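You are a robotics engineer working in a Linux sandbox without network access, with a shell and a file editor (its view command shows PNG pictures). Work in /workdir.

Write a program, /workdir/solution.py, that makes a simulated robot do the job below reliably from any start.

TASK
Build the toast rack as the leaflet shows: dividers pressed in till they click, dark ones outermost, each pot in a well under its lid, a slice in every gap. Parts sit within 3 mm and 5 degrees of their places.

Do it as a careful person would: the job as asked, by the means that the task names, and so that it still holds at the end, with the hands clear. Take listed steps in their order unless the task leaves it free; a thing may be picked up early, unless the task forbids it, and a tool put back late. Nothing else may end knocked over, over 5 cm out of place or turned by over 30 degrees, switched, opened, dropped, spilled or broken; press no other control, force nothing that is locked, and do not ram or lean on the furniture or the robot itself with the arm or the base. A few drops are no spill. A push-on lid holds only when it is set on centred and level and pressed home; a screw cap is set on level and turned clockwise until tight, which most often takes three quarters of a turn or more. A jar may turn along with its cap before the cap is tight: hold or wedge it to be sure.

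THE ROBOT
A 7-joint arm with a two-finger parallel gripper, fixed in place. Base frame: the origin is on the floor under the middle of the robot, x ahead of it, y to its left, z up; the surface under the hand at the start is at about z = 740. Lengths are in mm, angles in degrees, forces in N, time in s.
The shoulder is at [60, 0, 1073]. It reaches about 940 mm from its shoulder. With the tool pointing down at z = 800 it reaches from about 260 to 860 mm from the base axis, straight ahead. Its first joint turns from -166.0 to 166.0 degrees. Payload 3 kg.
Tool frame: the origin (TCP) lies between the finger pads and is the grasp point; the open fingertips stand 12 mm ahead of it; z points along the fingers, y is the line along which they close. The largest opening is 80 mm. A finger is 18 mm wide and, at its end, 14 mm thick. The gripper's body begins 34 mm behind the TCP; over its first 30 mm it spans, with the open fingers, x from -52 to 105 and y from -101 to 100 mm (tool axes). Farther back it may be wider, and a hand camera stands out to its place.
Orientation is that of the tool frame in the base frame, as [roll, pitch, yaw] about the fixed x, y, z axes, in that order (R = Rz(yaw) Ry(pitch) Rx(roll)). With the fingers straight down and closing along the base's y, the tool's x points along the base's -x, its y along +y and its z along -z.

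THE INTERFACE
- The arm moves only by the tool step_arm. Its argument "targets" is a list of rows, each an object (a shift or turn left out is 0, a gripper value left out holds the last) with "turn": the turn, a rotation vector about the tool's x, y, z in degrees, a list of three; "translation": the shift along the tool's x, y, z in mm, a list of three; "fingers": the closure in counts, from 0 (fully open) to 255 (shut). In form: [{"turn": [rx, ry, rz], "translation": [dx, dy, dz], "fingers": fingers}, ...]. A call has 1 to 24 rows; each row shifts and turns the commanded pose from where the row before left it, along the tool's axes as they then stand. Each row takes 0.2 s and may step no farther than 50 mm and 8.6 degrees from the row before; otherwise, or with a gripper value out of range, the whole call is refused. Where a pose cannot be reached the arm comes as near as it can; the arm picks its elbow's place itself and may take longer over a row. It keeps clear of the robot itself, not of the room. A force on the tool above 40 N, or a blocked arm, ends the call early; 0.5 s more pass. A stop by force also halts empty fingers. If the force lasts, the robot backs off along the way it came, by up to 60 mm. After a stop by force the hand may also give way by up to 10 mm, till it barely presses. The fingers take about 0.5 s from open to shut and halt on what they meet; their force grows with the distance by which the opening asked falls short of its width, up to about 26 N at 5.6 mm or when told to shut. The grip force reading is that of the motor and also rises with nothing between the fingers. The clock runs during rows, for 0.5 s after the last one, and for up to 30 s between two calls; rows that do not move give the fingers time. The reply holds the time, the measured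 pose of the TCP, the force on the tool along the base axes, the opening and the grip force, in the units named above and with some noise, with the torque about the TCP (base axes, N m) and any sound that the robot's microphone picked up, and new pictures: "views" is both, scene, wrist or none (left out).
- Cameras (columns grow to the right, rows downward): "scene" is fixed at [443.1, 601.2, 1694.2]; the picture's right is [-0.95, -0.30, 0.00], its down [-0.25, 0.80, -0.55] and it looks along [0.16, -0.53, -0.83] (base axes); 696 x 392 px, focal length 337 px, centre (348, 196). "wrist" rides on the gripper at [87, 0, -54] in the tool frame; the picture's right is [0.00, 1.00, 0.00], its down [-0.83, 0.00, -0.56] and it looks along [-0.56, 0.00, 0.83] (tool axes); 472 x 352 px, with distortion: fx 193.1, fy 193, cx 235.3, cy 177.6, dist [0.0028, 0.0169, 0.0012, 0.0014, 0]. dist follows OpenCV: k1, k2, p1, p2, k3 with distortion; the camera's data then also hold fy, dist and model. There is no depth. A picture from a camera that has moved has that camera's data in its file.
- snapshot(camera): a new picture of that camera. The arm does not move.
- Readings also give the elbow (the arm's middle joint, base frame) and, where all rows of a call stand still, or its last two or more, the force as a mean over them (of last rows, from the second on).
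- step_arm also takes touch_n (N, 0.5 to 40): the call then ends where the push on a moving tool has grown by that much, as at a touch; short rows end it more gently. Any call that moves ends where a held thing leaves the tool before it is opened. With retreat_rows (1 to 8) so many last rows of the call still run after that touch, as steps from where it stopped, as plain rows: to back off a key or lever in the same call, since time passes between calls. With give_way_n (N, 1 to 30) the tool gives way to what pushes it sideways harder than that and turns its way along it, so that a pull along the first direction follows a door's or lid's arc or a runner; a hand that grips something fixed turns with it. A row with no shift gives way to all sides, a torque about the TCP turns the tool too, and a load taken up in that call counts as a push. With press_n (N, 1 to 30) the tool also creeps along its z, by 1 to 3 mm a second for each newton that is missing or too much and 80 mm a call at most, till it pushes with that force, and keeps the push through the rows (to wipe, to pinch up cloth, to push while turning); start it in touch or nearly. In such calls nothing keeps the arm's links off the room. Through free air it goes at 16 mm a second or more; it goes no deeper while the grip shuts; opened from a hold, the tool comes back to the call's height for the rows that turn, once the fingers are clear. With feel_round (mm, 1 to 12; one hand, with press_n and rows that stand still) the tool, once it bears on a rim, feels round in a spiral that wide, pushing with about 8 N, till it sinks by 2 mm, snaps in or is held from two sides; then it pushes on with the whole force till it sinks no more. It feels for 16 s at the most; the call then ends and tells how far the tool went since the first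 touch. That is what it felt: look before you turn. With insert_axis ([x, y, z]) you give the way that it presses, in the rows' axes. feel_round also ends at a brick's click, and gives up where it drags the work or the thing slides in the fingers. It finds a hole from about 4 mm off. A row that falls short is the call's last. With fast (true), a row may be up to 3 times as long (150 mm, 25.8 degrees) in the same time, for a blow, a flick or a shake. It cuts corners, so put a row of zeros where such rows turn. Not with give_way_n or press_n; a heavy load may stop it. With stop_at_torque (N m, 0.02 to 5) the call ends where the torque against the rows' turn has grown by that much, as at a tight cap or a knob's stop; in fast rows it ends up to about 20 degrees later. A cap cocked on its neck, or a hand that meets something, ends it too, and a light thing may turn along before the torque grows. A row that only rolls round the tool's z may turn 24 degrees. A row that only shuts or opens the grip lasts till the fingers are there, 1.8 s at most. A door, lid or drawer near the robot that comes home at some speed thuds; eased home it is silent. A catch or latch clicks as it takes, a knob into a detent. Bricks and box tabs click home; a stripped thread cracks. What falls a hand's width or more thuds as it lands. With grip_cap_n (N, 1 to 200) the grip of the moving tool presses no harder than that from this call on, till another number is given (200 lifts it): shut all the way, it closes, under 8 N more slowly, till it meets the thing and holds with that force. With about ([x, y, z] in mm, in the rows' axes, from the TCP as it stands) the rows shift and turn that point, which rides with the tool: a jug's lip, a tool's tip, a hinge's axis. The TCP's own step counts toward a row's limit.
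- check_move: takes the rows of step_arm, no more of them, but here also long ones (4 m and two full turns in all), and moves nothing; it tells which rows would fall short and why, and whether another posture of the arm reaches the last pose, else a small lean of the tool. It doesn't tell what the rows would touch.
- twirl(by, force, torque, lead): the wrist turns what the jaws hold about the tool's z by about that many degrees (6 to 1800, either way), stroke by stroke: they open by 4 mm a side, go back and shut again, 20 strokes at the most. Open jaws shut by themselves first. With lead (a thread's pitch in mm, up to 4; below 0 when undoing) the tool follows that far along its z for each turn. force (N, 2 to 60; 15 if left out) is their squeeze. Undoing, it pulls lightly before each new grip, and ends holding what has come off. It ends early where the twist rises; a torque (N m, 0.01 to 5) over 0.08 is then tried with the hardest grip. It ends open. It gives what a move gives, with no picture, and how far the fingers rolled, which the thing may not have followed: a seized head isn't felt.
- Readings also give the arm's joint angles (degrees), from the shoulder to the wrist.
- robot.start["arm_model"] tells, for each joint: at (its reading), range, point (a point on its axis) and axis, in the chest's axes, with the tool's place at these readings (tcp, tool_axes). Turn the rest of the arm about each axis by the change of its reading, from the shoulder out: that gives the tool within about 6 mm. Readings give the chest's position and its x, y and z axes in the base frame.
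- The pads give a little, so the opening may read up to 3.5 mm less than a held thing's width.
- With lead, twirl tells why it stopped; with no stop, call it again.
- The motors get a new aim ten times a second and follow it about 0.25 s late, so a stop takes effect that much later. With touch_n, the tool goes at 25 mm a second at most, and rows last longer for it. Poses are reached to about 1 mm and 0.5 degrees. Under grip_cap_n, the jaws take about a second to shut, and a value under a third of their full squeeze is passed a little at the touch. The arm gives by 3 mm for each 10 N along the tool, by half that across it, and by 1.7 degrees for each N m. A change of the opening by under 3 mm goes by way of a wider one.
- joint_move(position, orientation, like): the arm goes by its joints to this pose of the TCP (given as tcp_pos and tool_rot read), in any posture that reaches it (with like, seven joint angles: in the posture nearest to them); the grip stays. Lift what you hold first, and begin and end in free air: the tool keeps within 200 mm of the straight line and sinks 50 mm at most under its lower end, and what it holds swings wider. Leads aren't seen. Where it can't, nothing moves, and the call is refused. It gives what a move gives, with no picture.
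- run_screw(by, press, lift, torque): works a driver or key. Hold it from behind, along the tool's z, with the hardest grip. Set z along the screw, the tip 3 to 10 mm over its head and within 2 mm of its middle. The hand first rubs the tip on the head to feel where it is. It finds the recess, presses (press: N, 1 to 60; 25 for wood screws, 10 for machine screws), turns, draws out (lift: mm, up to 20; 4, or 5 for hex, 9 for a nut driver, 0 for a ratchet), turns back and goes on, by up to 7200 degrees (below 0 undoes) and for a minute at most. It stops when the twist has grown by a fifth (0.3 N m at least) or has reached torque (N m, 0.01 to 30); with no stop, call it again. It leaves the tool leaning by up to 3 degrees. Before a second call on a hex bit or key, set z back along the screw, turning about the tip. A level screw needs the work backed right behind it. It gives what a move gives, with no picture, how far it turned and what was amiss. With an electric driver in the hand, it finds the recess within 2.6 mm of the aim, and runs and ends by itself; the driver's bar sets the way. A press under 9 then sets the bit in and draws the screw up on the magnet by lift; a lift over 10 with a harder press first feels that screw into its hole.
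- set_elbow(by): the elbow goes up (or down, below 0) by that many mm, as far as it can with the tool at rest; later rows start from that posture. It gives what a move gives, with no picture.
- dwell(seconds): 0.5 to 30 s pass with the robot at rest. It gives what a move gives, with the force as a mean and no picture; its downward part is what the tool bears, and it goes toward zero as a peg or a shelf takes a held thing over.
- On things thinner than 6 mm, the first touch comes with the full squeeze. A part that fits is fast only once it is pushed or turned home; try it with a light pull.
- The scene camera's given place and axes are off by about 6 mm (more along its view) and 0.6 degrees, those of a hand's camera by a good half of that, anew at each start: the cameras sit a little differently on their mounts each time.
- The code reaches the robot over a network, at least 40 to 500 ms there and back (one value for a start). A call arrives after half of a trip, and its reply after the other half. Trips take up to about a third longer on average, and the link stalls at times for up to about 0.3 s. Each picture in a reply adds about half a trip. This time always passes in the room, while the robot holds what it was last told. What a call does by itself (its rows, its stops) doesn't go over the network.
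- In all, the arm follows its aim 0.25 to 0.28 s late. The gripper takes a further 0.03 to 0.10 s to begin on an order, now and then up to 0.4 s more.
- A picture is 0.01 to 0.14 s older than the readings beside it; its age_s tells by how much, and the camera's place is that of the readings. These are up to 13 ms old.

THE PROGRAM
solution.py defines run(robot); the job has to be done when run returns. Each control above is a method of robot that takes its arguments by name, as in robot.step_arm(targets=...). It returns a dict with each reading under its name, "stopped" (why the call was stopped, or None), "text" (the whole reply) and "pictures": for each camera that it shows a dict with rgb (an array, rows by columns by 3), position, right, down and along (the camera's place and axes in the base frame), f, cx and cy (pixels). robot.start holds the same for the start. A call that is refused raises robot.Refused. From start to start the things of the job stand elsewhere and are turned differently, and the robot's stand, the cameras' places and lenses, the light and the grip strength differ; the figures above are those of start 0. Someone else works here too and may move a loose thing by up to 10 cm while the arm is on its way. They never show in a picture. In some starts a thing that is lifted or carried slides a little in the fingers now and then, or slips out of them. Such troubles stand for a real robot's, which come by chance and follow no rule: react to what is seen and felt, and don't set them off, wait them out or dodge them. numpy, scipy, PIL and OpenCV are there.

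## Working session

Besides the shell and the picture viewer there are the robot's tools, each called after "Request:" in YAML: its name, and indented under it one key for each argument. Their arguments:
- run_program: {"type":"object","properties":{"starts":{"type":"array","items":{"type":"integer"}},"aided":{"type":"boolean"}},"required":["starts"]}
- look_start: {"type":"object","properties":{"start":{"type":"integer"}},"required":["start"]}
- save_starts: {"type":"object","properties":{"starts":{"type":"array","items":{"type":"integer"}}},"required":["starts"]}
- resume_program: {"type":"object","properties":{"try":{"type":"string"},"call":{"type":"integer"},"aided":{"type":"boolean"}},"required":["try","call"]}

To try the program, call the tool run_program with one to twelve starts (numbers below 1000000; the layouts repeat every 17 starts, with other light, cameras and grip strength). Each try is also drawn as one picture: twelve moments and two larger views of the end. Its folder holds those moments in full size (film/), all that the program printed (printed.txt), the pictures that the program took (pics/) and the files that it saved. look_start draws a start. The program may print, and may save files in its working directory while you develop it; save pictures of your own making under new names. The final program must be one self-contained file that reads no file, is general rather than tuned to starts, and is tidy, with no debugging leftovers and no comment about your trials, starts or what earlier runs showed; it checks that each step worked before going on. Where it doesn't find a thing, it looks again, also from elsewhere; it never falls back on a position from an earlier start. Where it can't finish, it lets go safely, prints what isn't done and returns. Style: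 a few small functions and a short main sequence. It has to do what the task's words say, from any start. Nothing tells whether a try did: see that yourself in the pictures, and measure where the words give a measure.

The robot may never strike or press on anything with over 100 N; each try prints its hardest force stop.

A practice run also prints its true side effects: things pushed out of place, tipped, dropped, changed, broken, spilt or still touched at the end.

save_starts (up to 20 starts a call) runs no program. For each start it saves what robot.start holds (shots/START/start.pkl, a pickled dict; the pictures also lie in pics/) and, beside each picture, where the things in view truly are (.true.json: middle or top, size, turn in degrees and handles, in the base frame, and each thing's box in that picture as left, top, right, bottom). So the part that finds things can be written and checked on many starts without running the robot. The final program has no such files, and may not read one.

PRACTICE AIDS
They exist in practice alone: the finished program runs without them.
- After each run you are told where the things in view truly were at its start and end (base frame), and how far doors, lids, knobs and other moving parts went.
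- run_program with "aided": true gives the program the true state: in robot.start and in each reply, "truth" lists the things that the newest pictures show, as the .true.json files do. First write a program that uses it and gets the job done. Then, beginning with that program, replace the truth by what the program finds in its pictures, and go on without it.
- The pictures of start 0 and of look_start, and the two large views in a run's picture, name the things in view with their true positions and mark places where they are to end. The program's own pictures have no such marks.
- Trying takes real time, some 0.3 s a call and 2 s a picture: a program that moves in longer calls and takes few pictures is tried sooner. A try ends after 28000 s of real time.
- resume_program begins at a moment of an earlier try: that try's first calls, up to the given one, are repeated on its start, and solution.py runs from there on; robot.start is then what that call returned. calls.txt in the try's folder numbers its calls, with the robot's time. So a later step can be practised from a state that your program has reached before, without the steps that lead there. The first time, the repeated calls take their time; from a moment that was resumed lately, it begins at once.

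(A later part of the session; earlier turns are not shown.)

View /workdir/dev/endA.png

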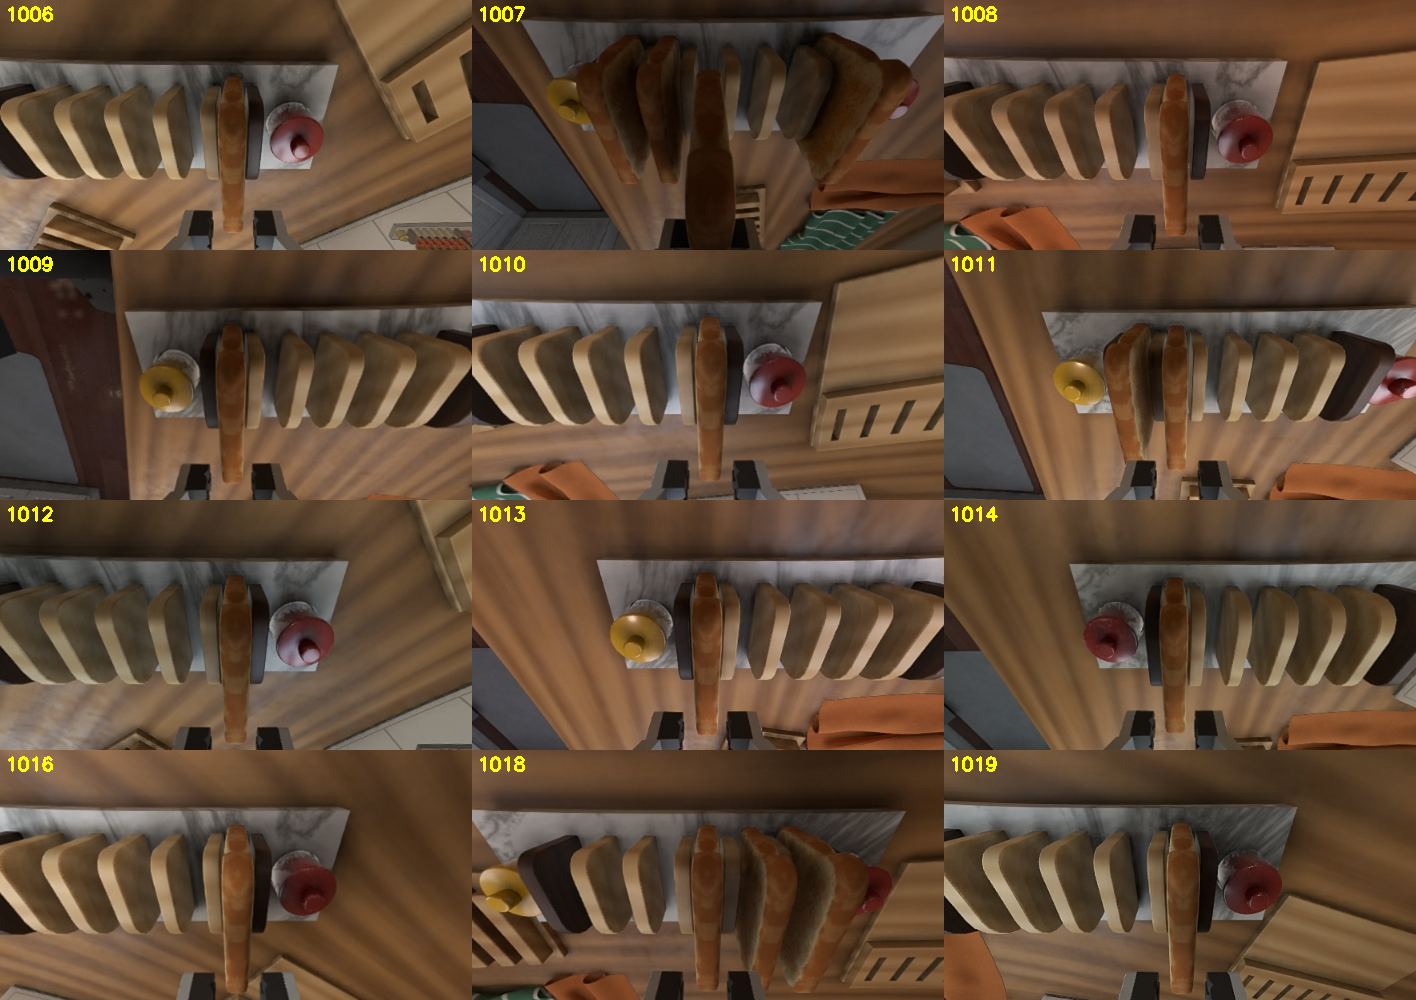

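View /workdir/dev/endB.png

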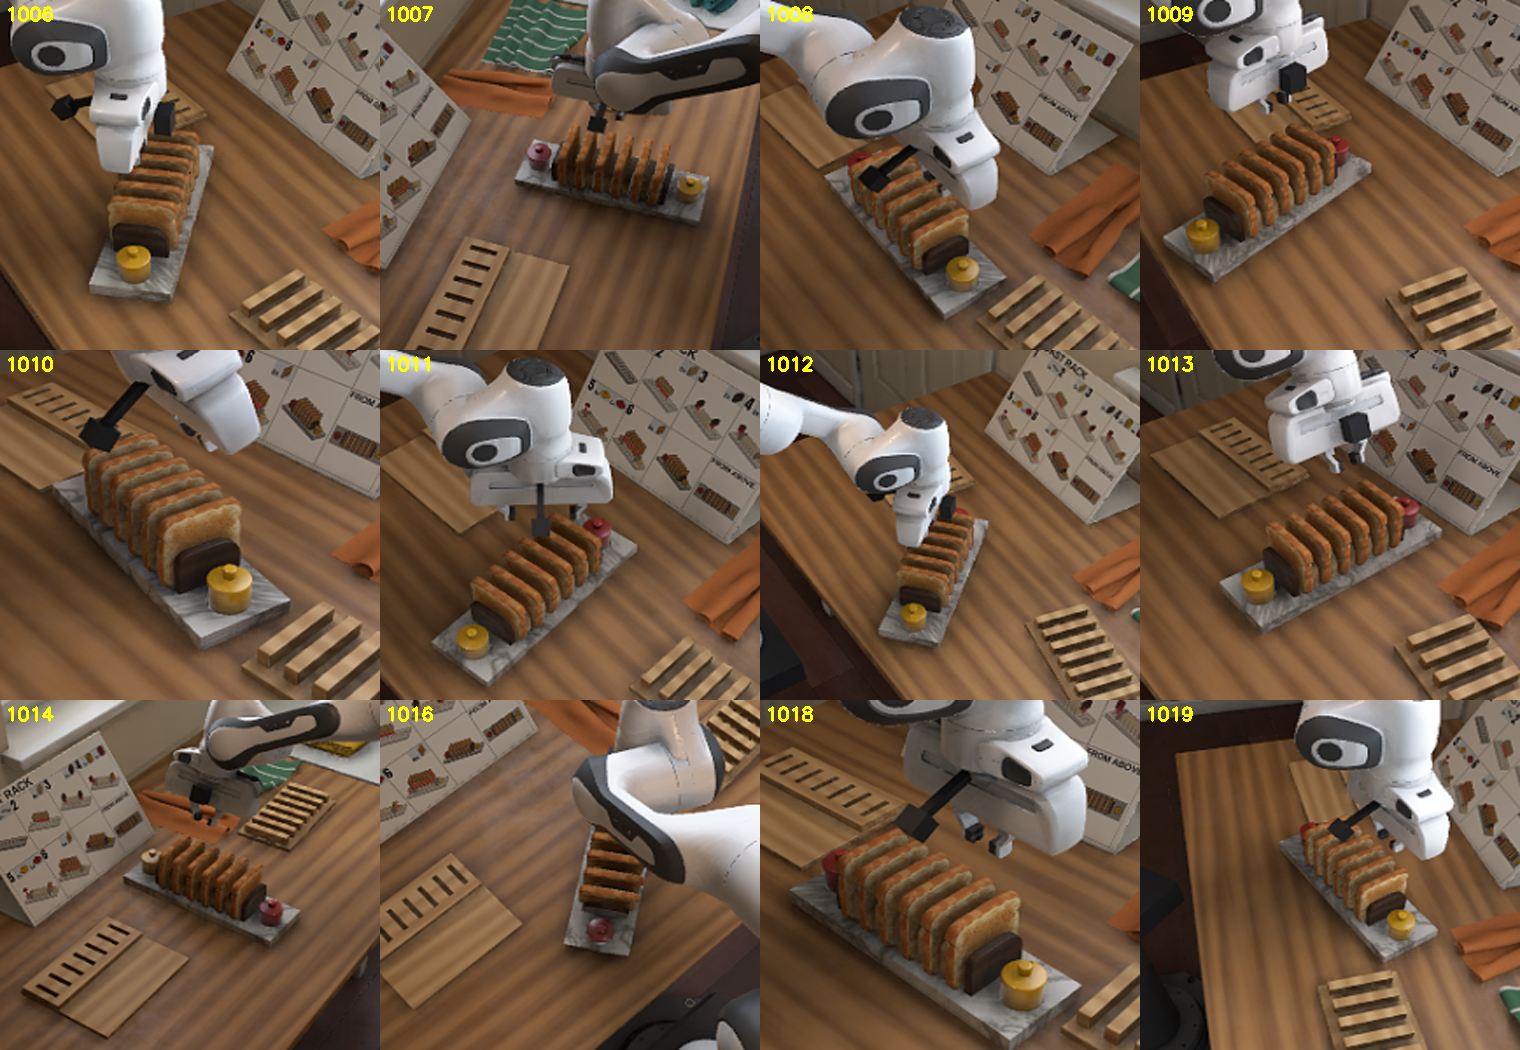

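```bash
cd /workdir/dev; python3 - <<'E'
import glob,cv2,numpy as np
rows=[]
for s,n in (1007,30),(1018,30):
    F=sorted(glob.glob(f'/workdir/runs/021_start{s}/pics/*wrist.png'))[-n:]
    I=[cv2.putText(cv2.resize(cv2.imread(f),(157,117),interpolation=cv2.INTER_AREA),f'{s} {f[-13:-10]}',(2,12),0,.4,(0,255,255),1) for f in F]
    rows+=[np.hstack(I[i:i+10]) for i in range(0,n,10)]
cv2.imwrite('tail.png',np.vstack(rows))
for s in 1006,1011: print(s,[f[-13:-10] for f in sorted(glob.glob(f'/workdir/runs/021_start{s}/pics/*wrist.png'))[-25:]])
E
cmp /workdir/solution.py /workdir/runs/021_start1019/solution.py && echo same; grep -nE "open\(|pickle|truth|imwrite|debug|TODO|trial|start [0-9]" /workdir/solution.py; grep -n "print(" /workdir/solution.py
```

```text
1006 ['307', '311', '313', '315', '318', '325', '336', '339', '345', '353', '355', '361', '375', '377', '382', '391', '393', '398', '409', '411', '417', '428', '432', '439', '447']
1011 ['292', '295', '300', '317', '320', '326', '337', '339', '343', '358', '360', '365', '376', '378', '385', '401', '403', '409', '419', '423', '429', '440', '445', '447', '449']
same
488:            trials = np.concatenate(guesses[:, None] @ moves)
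489:            best = (scores(trials) - doubt(trials)).reshape(-1, len(moves)).argmax(1)
490:            guesses = trials[np.arange(len(best)) * len(moves) + best]
1343:        print("The dividers are pressed down, but one click was not heard.")
1418:            print(f"{part}: {trouble}")
1431:        print(trouble)
1435:    print("Not in place: " + ", ".join(left) if left else "The toast rack is built.")
```

View /workdir/dev/tail.png

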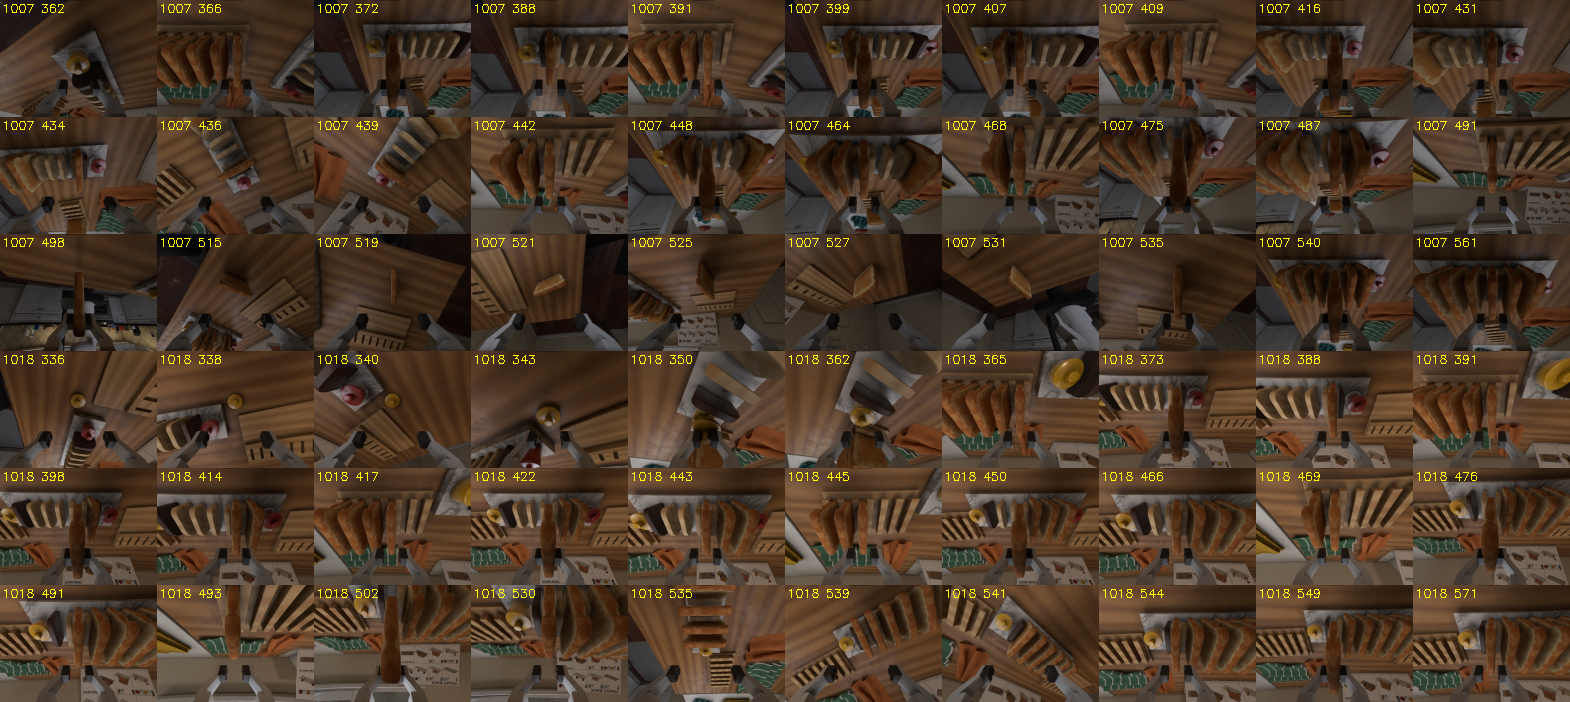

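Request:
run_program:
  starts: [2006,2007,2008,2018,2020,2010,2027,2021,2016,2014]
  aided: false

```text
start 2006: the program ran to its end; ended at 778 s after 439 calls; force stops 0; side effects: none; picture: runs/022_start2006/film.png
truly, at the start (base frame, mm): marble base middle [606.0, -27.0, 753.0], turned -95.0 degrees; jam pot middle [799.0, 283.0, 764.0], turned -14.0 degrees; jam pot lid middle [724.0, 80.0, 754.0], turned -84.0 degrees; honey pot middle [693.0, 502.0, 764.0], turned -178.0 degrees; honey pot lid middle [571.0, 420.0, 764.0], turned -107.0 degrees; toast slice middle [625.0, -287.0, 804.0], turned -14.0 degrees; toast slice middle [616.0, -322.0, 804.0], turned -14.0 degrees; toast slice middle [607.0, -357.0, 804.0], turned -14.0 degrees; toast slice middle [598.0, -392.0, 804.0], turned -14.0 degrees; toast slice middle [589.0, -427.0, 804.0], turned -14.0 degrees; toast slice middle [580.0, -462.0, 804.0], turned -14.0 degrees; end divider middle [715.0, 356.0, 789.0], turned -90.0 degrees; rack divider middle [715.0, 428.0, 789.0], turned -90.0 degrees; rack divider middle [715.0, 392.0, 789.0], turned -90.0 degrees; rack divider middle [715.0, 320.0, 789.0], turned -90.0 degrees; rack divider middle [715.0, 248.0, 789.0], turned -90.0 degrees
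truly, at the end (base frame, mm): marble base middle [606.0, -27.0, 753.0], turned -95.0 degrees; jam pot middle [618.0, 123.0, 776.0], turned 53.0 degrees; jam pot lid middle [618.0, 124.0, 807.0], turned 152.0 degrees; honey pot middle [594.0, -178.0, 776.0], turned 53.0 degrees; honey pot lid middle [593.0, -178.0, 807.0], turned 147.0 degrees; toast slice middle [613.0, 63.0, 818.0], turned -5.0 degrees; toast slice middle [611.0, 27.0, 818.0], turned -5.0 degrees; toast slice middle [608.0, -9.0, 818.0], turned -5.0 degrees; toast slice middle [605.0, -44.0, 818.0], turned -4.0 degrees; toast slice middle [602.0, -82.0, 818.0], turned -4.0 degrees; toast slice middle [598.0, -116.0, 818.0], turned -4.0 degrees; end divider middle [614.0, 81.0, 791.0], turned -95.0 degrees; rack divider middle [603.0, -63.0, 791.0], turned -95.0 degrees; rack divider middle [600.0, -99.0, 791.0], turned -95.0 degrees; end divider middle [597.0, -135.0, 791.0], turned -95.0 degrees; ribbed bread board middle [603.0, -374.0, 758.0], turned -104.0 degrees
honey pot: it is not where it was
honey pot: it slipped out of the fingers
The toast rack is built.

start 2007: the program ran to its end; ended at 802 s after 414 calls; force stops 0; side effects: none; picture: runs/022_start2007/film.png
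truly, at the start (base frame, mm): marble base middle [505.0, -259.0, 753.0], turned 18.0 degrees; jam pot middle [785.0, 348.0, 764.0], turned 34.0 degrees; jam pot lid middle [666.0, 373.0, 754.0], turned -42.0 degrees; honey pot middle [506.0, 144.0, 764.0], turned -49.0 degrees; honey pot lid middle [800.0, -164.0, 754.0], turned -7.0 degrees; toast slice middle [571.0, -431.0, 804.0], turned -5.0 degrees; toast slice middle [568.0, -467.0, 804.0], turned -5.0 degrees; toast slice middle [565.0, -503.0, 804.0], turned -5.0 degrees; toast slice middle [562.0, -539.0, 804.0], turned -5.0 degrees; toast slice middle [559.0, -575.0, 804.0], turned -5.0 degrees; toast slice middle [556.0, -611.0, 804.0], turned -5.0 degrees; end divider middle [715.0, 206.0, 789.0], turned -90.0 degrees; rack divider middle [715.0, 278.0, 789.0], turned -90.0 degrees; rack divider middle [715.0, 242.0, 789.0], turned -90.0 degrees; rack divider middle [715.0, 170.0, 789.0], turned -90.0 degrees; rack divider middle [715.0, 98.0, 789.0], turned -90.0 degrees
truly, at the end (base frame, mm): marble base middle [504.0, -259.0, 753.0], turned 18.0 degrees; jam pot middle [648.0, -211.0, 776.0], turned 29.0 degrees; jam pot lid middle [648.0, -212.0, 807.0], turned -88.0 degrees; honey pot middle [362.0, -305.0, 776.0], turned -62.0 degrees; honey pot lid middle [361.0, -305.0, 807.0], turned 0.0 degrees; toast slice middle [418.0, -286.0, 818.0], turned -72.0 degrees; toast slice middle [589.0, -230.0, 818.0], turned -72.0 degrees; toast slice middle [453.0, -276.0, 818.0], turned -72.0 degrees; toast slice middle [554.0, -241.0, 818.0], turned -72.0 degrees; toast slice middle [487.0, -264.0, 818.0], turned -72.0 degrees; toast slice middle [520.0, -252.0, 818.0], turned -72.0 degrees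; end divider middle [606.0, -225.0, 791.0], turned -162.0 degrees; rack divider middle [572.0, -236.0, 791.0], turned -162.0 degrees; rack divider middle [538.0, -247.0, 791.0], turned -162.0 degrees; rack divider middle [504.0, -259.0, 791.0], turned -162.0 degrees; rack divider middle [469.0, -270.0, 791.0], turned -162.0 degrees
The toast rack is built.

start 2008: the program ran to its end; ended at 719 s after 408 calls; force stops 0; side effects: none; picture: runs/022_start2008/film.png
truly, at the start (base frame, mm): marble base middle [584.0, -28.0, 753.0], turned -81.0 degrees; jam pot middle [620.0, 500.0, 764.0], turned 94.0 degrees; jam pot lid middle [463.0, 329.0, 754.0], turned -33.0 degrees; honey pot middle [479.0, 237.0, 764.0], turned -127.0 degrees; honey pot lid middle [569.0, 276.0, 764.0], turned -5.0 degrees; toast slice middle [564.0, -282.0, 804.0], turned 5.0 degrees; toast slice middle [567.0, -318.0, 804.0], turned 5.0 degrees; toast slice middle [570.0, -354.0, 804.0], turned 5.0 degrees; toast slice middle [573.0, -390.0, 804.0], turned 5.0 degrees; toast slice middle [576.0, -426.0, 804.0], turned 5.0 degrees; toast slice middle [579.0, -462.0, 804.0], turned 5.0 degrees; end divider middle [665.0, 356.0, 789.0], turned -90.0 degrees; rack divider middle [665.0, 428.0, 789.0], turned -90.0 degrees; rack divider middle [665.0, 392.0, 789.0], turned -90.0 degrees; rack divider middle [665.0, 320.0, 789.0], turned -90.0 degrees; rack divider middle [665.0, 248.0, 789.0], turned -90.0 degrees
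truly, at the end (base frame, mm): marble base middle [583.0, -28.0, 753.0], turned -81.0 degrees; jam pot middle [559.0, 121.0, 776.0], turned 133.0 degrees; jam pot lid middle [558.0, 121.0, 807.0], turned -103.0 degrees; honey pot middle [608.0, -177.0, 776.0], turned 134.0 degrees; honey pot lid middle [607.0, -177.0, 807.0], turned -87.0 degrees; toast slice middle [569.0, 61.0, 818.0], turned 9.0 degrees; toast slice middle [575.0, 26.0, 818.0], turned 9.0 degrees; toast slice middle [580.0, -10.0, 818.0], turned 9.0 degrees; toast slice middle [586.0, -46.0, 818.0], turned 10.0 degrees; toast slice middle [592.0, -82.0, 818.0], turned 9.0 degrees; toast slice middle [598.0, -117.0, 818.0], turned 9.0 degrees; rack divider middle [583.0, -28.0, 791.0], turned -81.0 degrees; rack divider middle [589.0, -64.0, 791.0], turned -81.0 degrees; rack divider middle [595.0, -99.0, 791.0], turned -81.0 degrees; end divider middle [600.0, -135.0, 791.0], turned -81.0 degrees; ribbed bread board middle [572.0, -372.0, 758.0], turned -85.0 degrees
The toast rack is built.

start 2018: the program ran to its end; ended at 743 s after 408 calls; force stops 0; side effects: none; picture: runs/022_start2018/film.png
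truly, at the start (base frame, mm): marble base middle [543.0, -27.0, 753.0], turned 99.0 degrees; jam pot middle [512.0, 301.0, 764.0], turned -113.0 degrees; jam pot lid middle [806.0, 267.0, 754.0], turned -150.0 degrees; honey pot middle [592.0, 473.0, 769.0], turned -11.0 degrees; honey pot lid middle [752.0, 82.0, 754.0], turned 170.0 degrees; toast slice middle [604.0, -284.0, 804.0], turned -5.0 degrees; toast slice middle [601.0, -319.0, 804.0], turned -5.0 degrees; toast slice middle [597.0, -355.0, 804.0], turned -5.0 degrees; toast slice middle [594.0, -391.0, 804.0], turned -5.0 degrees; toast slice middle [591.0, -427.0, 804.0], turned -5.0 degrees; toast slice middle [587.0, -463.0, 804.0], turned -5.0 degrees; end divider middle [715.0, 356.0, 789.0], turned -90.0 degrees; rack divider middle [715.0, 428.0, 789.0], turned -90.0 degrees; rack divider middle [715.0, 392.0, 789.0], turned -90.0 degrees; rack divider middle [715.0, 320.0, 789.0], turned -90.0 degrees; rack divider middle [715.0, 248.0, 789.0], turned -90.0 degrees
truly, at the end (base frame, mm): marble base middle [542.0, -27.0, 753.0], turned 99.0 degrees; jam pot lid middle [519.0, 122.0, 807.0], turned -98.0 degrees; honey pot middle [566.0, -175.0, 776.0], turned -123.0 degrees; honey pot lid middle [566.0, -177.0, 807.0], turned 112.0 degrees; toast slice middle [528.0, 61.0, 818.0], turned 10.0 degrees; toast slice middle [535.0, 26.0, 818.0], turned 9.0 degrees; toast slice middle [539.0, -9.0, 818.0], turned 9.0 degrees; toast slice middle [546.0, -45.0, 818.0], turned 9.0 degrees; toast slice middle [552.0, -81.0, 818.0], turned 9.0 degrees; toast slice middle [557.0, -116.0, 818.0], turned 9.0 degrees; rack divider middle [548.0, -63.0, 791.0], turned -81.0 degrees; rack divider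 middle [554.0, -98.0, 791.0], turned -81.0 degrees; end divider middle [559.0, -134.0, 791.0], turned -81.0 degrees; ribbed bread board middle [596.0, -373.0, 758.0], turned -95.0 degrees; orange napkin middle [870.0, -236.0, 747.0], its own corners [[738.0, -276.0, 741.0], [995.0, -285.0, 741.0], [1001.0, -152.0, 741.0], [739.0, -178.0, 741.0]], 46% lying open
jam lid: it is not where it was
The toast rack is built.

start 2020: the program ran to its end; ended at 670 s after 374 calls; force stops 0; side effects: none; picture: runs/022_start2020/film.png
truly, at the start (base frame, mm): marble base middle [517.0, -171.0, 753.0], turned 118.0 degrees; jam pot middle [514.0, 229.0, 764.0], turned -102.0 degrees; jam pot lid middle [690.0, 333.0, 754.0], turned 162.0 degrees; honey pot middle [724.0, -131.0, 764.0], turned -67.0 degrees; honey pot lid middle [595.0, 236.0, 764.0], turned -4.0 degrees; toast slice middle [577.0, -430.0, 804.0], turned -2.0 degrees; toast slice middle [576.0, -466.0, 804.0], turned -2.0 degrees; toast slice middle [574.0, -502.0, 804.0], turned -2.0 degrees; toast slice middle [573.0, -538.0, 804.0], turned -2.0 degrees; toast slice middle [572.0, -574.0, 804.0], turned -2.0 degrees; toast slice middle [570.0, -610.0, 804.0], turned -2.0 degrees; end divider middle [715.0, 206.0, 789.0], turned -90.0 degrees; rack divider middle [715.0, 278.0, 789.0], turned -90.0 degrees; rack divider middle [715.0, 242.0, 789.0], turned -90.0 degrees; rack divider middle [715.0, 170.0, 789.0], turned -90.0 degrees; rack divider middle [715.0, 98.0, 789.0], turned -90.0 degrees
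truly, at the end (base frame, mm): marble base middle [516.0, -171.0, 753.0], turned 118.0 degrees; jam pot middle [446.0, -38.0, 776.0], turned -170.0 degrees; jam pot lid middle [445.0, -39.0, 807.0], turned 71.0 degrees; honey pot middle [588.0, -304.0, 776.0], turned -97.0 degrees; honey pot lid middle [587.0, -304.0, 807.0], turned -59.0 degrees; toast slice middle [474.0, -92.0, 818.0], turned 28.0 degrees; toast slice middle [492.0, -123.0, 818.0], turned 28.0 degrees; toast slice middle [507.0, -155.0, 818.0], turned 28.0 degrees; toast slice middle [525.0, -187.0, 818.0], turned 28.0 degrees; toast slice middle [541.0, -219.0, 818.0], turned 28.0 degrees; toast slice middle [559.0, -250.0, 818.0], turned 28.0 degrees; rack divider middle [482.0, -108.0, 791.0], turned -62.0 degrees; rack divider middle [499.0, -139.0, 791.0], turned -62.0 degrees; rack divider middle [516.0, -171.0, 791.0], turned -62.0 degrees; rack divider middle [533.0, -203.0, 791.0], turned -62.0 degrees; rack divider middle [551.0, -234.0, 791.0], turned -62.0 degrees
The toast rack is built.

start 2010: the program ran to its end; ended at 979 s after 529 calls; force stops 0; side effects: none; picture: runs/022_start2010/film.png
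truly, at the start (base frame, mm): marble base middle [590.0, -183.0, 753.0], turned -179.0 degrees; jam pot middle [625.0, 210.0, 774.0], turned 167.0 degrees; honey pot middle [557.0, -37.0, 764.0], turned 72.0 degrees; honey pot lid middle [717.0, 328.0, 754.0], turned 8.0 degrees; toast slice middle [622.0, -437.0, 804.0], turned 11.0 degrees; toast slice middle [629.0, -472.0, 804.0], turned 11.0 degrees; toast slice middle [636.0, -508.0, 804.0], turned 11.0 degrees; toast slice middle [643.0, -543.0, 804.0], turned 11.0 degrees; toast slice middle [650.0, -578.0, 804.0], turned 11.0 degrees; toast slice middle [657.0, -614.0, 804.0], turned 11.0 degrees; end divider middle [765.0, 206.0, 789.0], turned -90.0 degrees; rack divider middle [765.0, 278.0, 789.0], turned -90.0 degrees; rack divider middle [765.0, 242.0, 789.0], turned -90.0 degrees; rack divider middle [765.0, 170.0, 789.0], turned -90.0 degrees; rack divider middle [765.0, 98.0, 789.0], turned -90.0 degrees; rack divider middle [765.0, 62.0, 789.0], turned -90.0 degrees
truly, at the end (base frame, mm): marble base middle [589.0, -183.0, 753.0], turned -179.0 degrees; jam pot middle [741.0, -182.0, 776.0], turned 125.0 degrees; jam pot lid middle [740.0, -181.0, 807.0], turned -21.0 degrees; honey pot middle [437.0, -185.0, 776.0], turned 60.0 degrees; honey pot lid middle [438.0, -186.0, 807.0], turned -143.0 degrees; toast slice middle [499.0, -184.0, 818.0], turned -89.0 degrees; toast slice middle [535.0, -185.0, 818.0], turned -89.0 degrees; toast slice middle [680.0, -182.0, 818.0], turned -89.0 degrees; toast slice middle [572.0, -183.0, 818.0], turned -89.0 degrees; toast slice middle [644.0, -183.0, 818.0], turned -89.0 degrees; toast slice middle [607.0, -183.0, 818.0], turned 91.0 degrees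; end divider middle [697.0, -181.0, 791.0], turned -179.0 degrees; rack divider middle [661.0, -182.0, 791.0], turned -179.0 degrees; rack divider middle [625.0, -183.0, 791.0], turned -179.0 degrees; rack divider middle [589.0, -183.0, 791.0], turned -179.0 degrees; rack divider middle [553.0, -184.0, 791.0], turned -179.0 degrees
honey lid: it does not go in
The toast rack is built.

start 2027: the program ran to its end; ended at 895 s after 454 calls; force stops 0; side effects: none; picture: runs/022_start2027/film.png
truly, at the start (base frame, mm): marble base middle [590.0, -183.0, 753.0], turned -179.0 degrees; jam pot middle [625.0, 210.0, 774.0], turned 167.0 degrees; jam pot lid middle [835.0, 334.0, 754.0], turned 14.0 degrees; honey pot middle [557.0, -37.0, 764.0], turned 72.0 degrees; honey pot lid middle [717.0, 328.0, 754.0], turned 8.0 degrees; toast slice middle [622.0, -437.0, 804.0], turned 11.0 degrees; toast slice middle [629.0, -472.0, 804.0], turned 11.0 degrees; toast slice middle [636.0, -508.0, 804.0], turned 11.0 degrees; toast slice middle [643.0, -543.0, 804.0], turned 11.0 degrees; toast slice middle [650.0, -578.0, 804.0], turned 11.0 degrees; toast slice middle [657.0, -614.0, 804.0], turned 11.0 degrees; end divider middle [765.0, 206.0, 789.0], turned -90.0 degrees; rack divider middle [765.0, 278.0, 789.0], turned -90.0 degrees; rack divider middle [765.0, 242.0, 789.0], turned -90.0 degrees; rack divider middle [765.0, 170.0, 789.0], turned -90.0 degrees; rack divider middle [765.0, 98.0, 789.0], turned -90.0 degrees
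truly, at the end (base frame, mm): marble base middle [589.0, -183.0, 753.0], turned -179.0 degrees; jam pot middle [741.0, -182.0, 776.0], turned 137.0 degrees; jam pot lid middle [742.0, -181.0, 807.0], turned -31.0 degrees; honey pot middle [439.0, -186.0, 776.0], turned 60.0 degrees; honey pot lid middle [438.0, -186.0, 807.0], turned -97.0 degrees; toast slice middle [496.0, -185.0, 819.0], turned -89.0 degrees; toast slice middle [535.0, -183.0, 818.0], turned -89.0 degrees; toast slice middle [679.0, -182.0, 818.0], turned -89.0 degrees; toast slice middle [571.0, -183.0, 818.0], turned -89.0 degrees; toast slice middle [643.0, -182.0, 818.0], turned -89.0 degrees; toast slice middle [607.0, -183.0, 818.0], turned 91.0 degrees; end divider middle [697.0, -181.0, 791.0], turned -179.0 degrees; rack divider middle [661.0, -182.0, 791.0], turned -179.0 degrees; rack divider middle [625.0, -183.0, 791.0], turned -179.0 degrees; rack divider middle [589.0, -183.0, 791.0], turned -179.0 degrees; rack divider middle [553.0, -184.0, 791.0], turned -179.0 degrees
toast slice: the fingers met something on the way down
The toast rack is built.

start 2021: the program ran to its end; ended at 833 s after 419 calls; force stops 0; side effects: none; picture: runs/022_start2021/film.png
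truly, at the start (base frame, mm): marble base middle [503.0, -245.0, 753.0], turned 87.0 degrees; jam pot middle [471.0, 156.0, 764.0], turned 102.0 degrees; jam pot lid middle [572.0, 317.0, 754.0], turned -176.0 degrees; honey pot middle [665.0, 283.0, 764.0], turned 63.0 degrees; honey pot lid middle [455.0, -10.0, 754.0], turned -73.0 degrees; toast slice middle [565.0, -485.0, 804.0], turned 0.0 degrees; toast slice middle [565.0, -521.0, 804.0], turned 0.0 degrees; toast slice middle [565.0, -557.0, 804.0], turned 0.0 degrees; toast slice middle [565.0, -593.0, 804.0], turned 0.0 degrees; toast slice middle [565.0, -629.0, 804.0], turned 0.0 degrees; toast slice middle [565.0, -665.0, 804.0], turned 0.0 degrees; end divider middle [665.0, 156.0, 789.0], turned -90.0 degrees; rack divider middle [665.0, 228.0, 789.0], turned -90.0 degrees; rack divider middle [665.0, 192.0, 789.0], turned -90.0 degrees; rack divider middle [665.0, 120.0, 789.0], turned -90.0 degrees; rack divider middle [665.0, 48.0, 789.0], turned -90.0 degrees
truly, at the end (base frame, mm): marble base middle [502.0, -244.0, 753.0], turned 87.0 degrees; honey pot middle [493.0, -396.0, 776.0], turned -44.0 degrees; honey pot lid middle [494.0, -395.0, 807.0], turned -102.0 degrees; toast slice middle [507.0, -155.0, 818.0], turned -3.0 degrees; toast slice middle [504.0, -190.0, 818.0], turned -3.0 degrees; toast slice middle [503.0, -226.0, 818.0], turned -3.0 degrees; toast slice middle [500.0, -262.0, 818.0], turned -3.0 degrees; toast slice middle [500.0, -298.0, 818.0], turned -3.0 degrees; toast slice middle [498.0, -335.0, 818.0], turned -3.0 degrees; rack divider middle [500.0, -280.0, 791.0], turned -93.0 degrees; rack divider middle [498.0, -316.0, 791.0], turned -93.0 degrees;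 end divider middle [497.0, -352.0, 791.0], turned -93.0 degrees; ribbed bread board middle [565.0, -575.0, 758.0], turned -90.0 degrees; orange napkin middle [820.0, -436.0, 747.0], its own corners [[688.0, -476.0, 741.0], [945.0, -485.0, 741.0], [951.0, -352.0, 741.0], [689.0, -378.0, 741.0]], 46% lying open
jam pot: it is not where it was
The toast rack is built.

start 2016: the program ran to its end; ended at 938 s after 496 calls; force stops 0; side effects: none; picture: runs/022_start2016/film.png
truly, at the start (base frame, mm): marble base middle [598.0, -233.0, 753.0], turned 178.0 degrees; jam pot middle [482.0, 163.0, 769.0], turned -147.0 degrees; jam pot lid middle [551.0, 296.0, 754.0], turned 154.0 degrees; honey pot middle [493.0, 76.0, 771.0], turned -171.0 degrees; honey pot lid middle [730.0, -50.0, 754.0], turned -99.0 degrees; toast slice middle [604.0, -480.0, 804.0], turned -13.0 degrees; toast slice middle [596.0, -515.0, 804.0], turned -13.0 degrees; toast slice middle [587.0, -550.0, 804.0], turned -13.0 degrees; toast slice middle [579.0, -585.0, 804.0], turned -13.0 degrees; toast slice middle [571.0, -620.0, 804.0], turned -13.0 degrees; toast slice middle [563.0, -655.0, 804.0], turned -13.0 degrees; end divider middle [665.0, 156.0, 789.0], turned -90.0 degrees; rack divider middle [665.0, 228.0, 789.0], turned -90.0 degrees; rack divider middle [665.0, 192.0, 789.0], turned -90.0 degrees; rack divider middle [665.0, 120.0, 789.0], turned -90.0 degrees; rack divider middle [665.0, 48.0, 789.0], turned -90.0 degrees
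truly, at the end (base frame, mm): marble base middle [597.0, -233.0, 753.0], turned 179.0 degrees; jam pot middle [749.0, -237.0, 776.0], turned 171.0 degrees; jam pot lid middle [748.0, -236.0, 807.0], turned 102.0 degrees; honey pot middle [447.0, -228.0, 776.0], turned 177.0 degrees; honey pot lid middle [446.0, -229.0, 807.0], turned -45.0 degrees; toast slice middle [507.0, -230.0, 818.0], turned -92.0 degrees; toast slice middle [687.0, -236.0, 818.0], turned -91.0 degrees; toast slice middle [544.0, -231.0, 818.0], turned -92.0 degrees; toast slice middle [652.0, -234.0, 818.0], turned -91.0 degrees; toast slice middle [579.0, -232.0, 818.0], turned -92.0 degrees; toast slice middle [616.0, -233.0, 818.0], turned -92.0 degrees; end divider middle [705.0, -236.0, 791.0], turned 179.0 degrees; rack divider middle [669.0, -235.0, 791.0], turned 179.0 degrees; rack divider middle [633.0, -234.0, 791.0], turned 179.0 degrees; rack divider middle [597.0, -233.0, 791.0], turned 178.0 degrees; rack divider middle [561.0, -232.0, 791.0], turned 178.0 degrees
light divider: it slipped out of the fingers
honey lid: it slipped out of the fingers
honey lid: the fingers did not close on it
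The toast rack is built.

start 2014: the program ran to its end; ended at 898 s after 399 calls; force stops 0; side effects: none; picture: runs/022_start2014/film.png
truly, at the start (base frame, mm): marble base middle [516.0, -218.0, 753.0], turned 9.0 degrees; jam pot middle [547.0, 271.0, 764.0], turned 68.0 degrees; jam pot lid middle [717.0, -75.0, 754.0], turned 81.0 degrees; honey pot middle [531.0, -66.0, 764.0], turned 53.0 degrees; honey pot lid middle [518.0, 49.0, 764.0], turned 144.0 degrees; toast slice middle [575.0, -476.0, 804.0], turned 5.0 degrees; toast slice middle [578.0, -512.0, 804.0], turned 5.0 degrees; toast slice middle [582.0, -548.0, 804.0], turned 5.0 degrees; toast slice middle [585.0, -584.0, 804.0], turned 5.0 degrees; toast slice middle [588.0, -620.0, 804.0], turned 5.0 degrees; toast slice middle [591.0, -656.0, 804.0], turned 5.0 degrees; end divider middle [656.0, 157.0, 789.0], turned -88.0 degrees; rack divider middle [654.0, 229.0, 789.0], turned -88.0 degrees; rack divider middle [655.0, 193.0, 789.0], turned -88.0 degrees; rack divider middle [657.0, 121.0, 789.0], turned -88.0 degrees; rack divider middle [660.0, 49.0, 789.0], turned -88.0 degrees
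truly, at the end (base frame, mm): marble base middle [515.0, -217.0, 753.0], turned 9.0 degrees; jam pot middle [664.0, -194.0, 776.0], turned 26.0 degrees; jam pot lid middle [665.0, -194.0, 807.0], turned 71.0 degrees; toast slice middle [427.0, -231.0, 818.0], turned -81.0 degrees; toast slice middle [461.0, -226.0, 818.0], turned -81.0 degrees; toast slice middle [605.0, -204.0, 818.0], turned -81.0 degrees; toast slice middle [497.0, -220.0, 818.0], turned -81.0 degrees; toast slice middle [568.0, -208.0, 818.0], turned -81.0 degrees; toast slice middle [532.0, -214.0, 818.0], turned -81.0 degrees; rack divider middle [551.0, -212.0, 791.0], turned -171.0 degrees; rack divider middle [515.0, -217.0, 791.0], turned -171.0 degrees; end divider middle [409.0, -234.0, 791.0], turned -171.0 degrees; divider board middle [602.0, 119.0, 752.0], turned -88.0 degrees; toast rack leaflet middle [923.0, -124.0, 873.0], turned -87.0 degrees; ribbed bread board middle [583.0, -566.0, 758.0], turned -85.0 degrees; orange napkin middle [820.0, -436.0, 747.0], its own corners [[688.0, -475.0, 741.0], [945.0, -485.0, 741.0], [951.0, -352.0, 741.0], [689.0, -378.0, 741.0]], 46% lying open
The toast rack is built.
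```

```bash
cd /workdir/dev; python3 - <<'E'
import glob,cv2,numpy as np
F=sorted(glob.glob(f'/workdir/runs/022_start2027/pics/*wrist.png'))[-40:]
I=[cv2.putText(cv2.convertScaleAbs(cv2.resize(cv2.imread(f),(189,141),interpolation=cv2.INTER_AREA),alpha=1.3),f'{f[-13:-10]}',(2,12),0,.4,(0,255,255),1) for f in F]
cv2.imwrite('tail.png',np.vstack([np.hstack(I[i:i+8]) for i in range(0,40,8)]))
E
```

```text
(no output)
```

View /workdir/dev/tail.png

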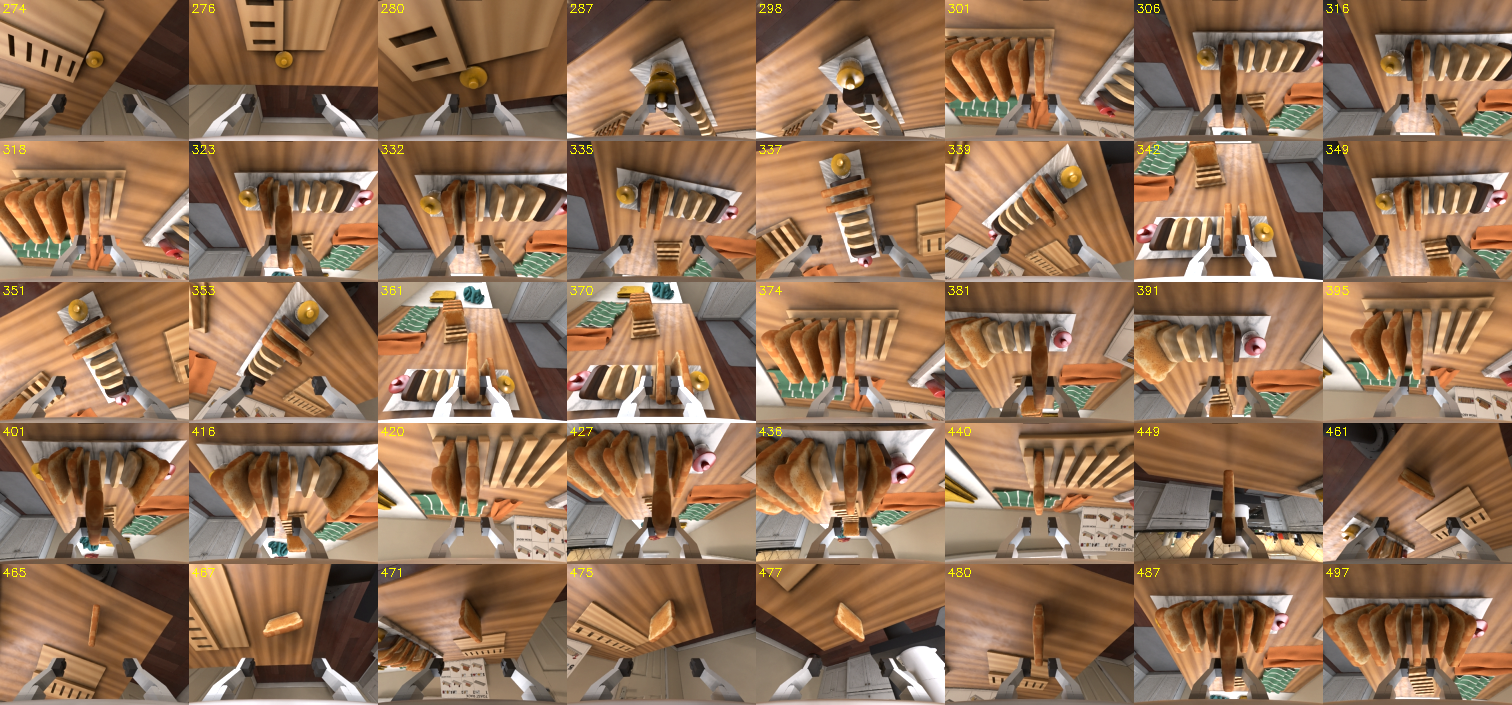

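```bash
cd /workdir/dev; python3 - <<'E'
import glob,cv2,numpy as np
d='/workdir/runs/022_start2027/pics/'
I=[cv2.putText(cv2.resize(cv2.imread(d+f'{n}_wrist.png')[y:y+190,150:320],None,fx=2.1,fy=2.1,interpolation=cv2.INTER_CUBIC),f'{n}',(2,16),0,.6,(0,255,255),2) for n,y in ((316,80),(332,80),(335,60),(342,140),(349,60),(370,140))]
cv2.imwrite('tail.png',np.vstack([np.hstack(I[:3]),np.hstack(I[3:])]))
E
```

```text
(no output)
```

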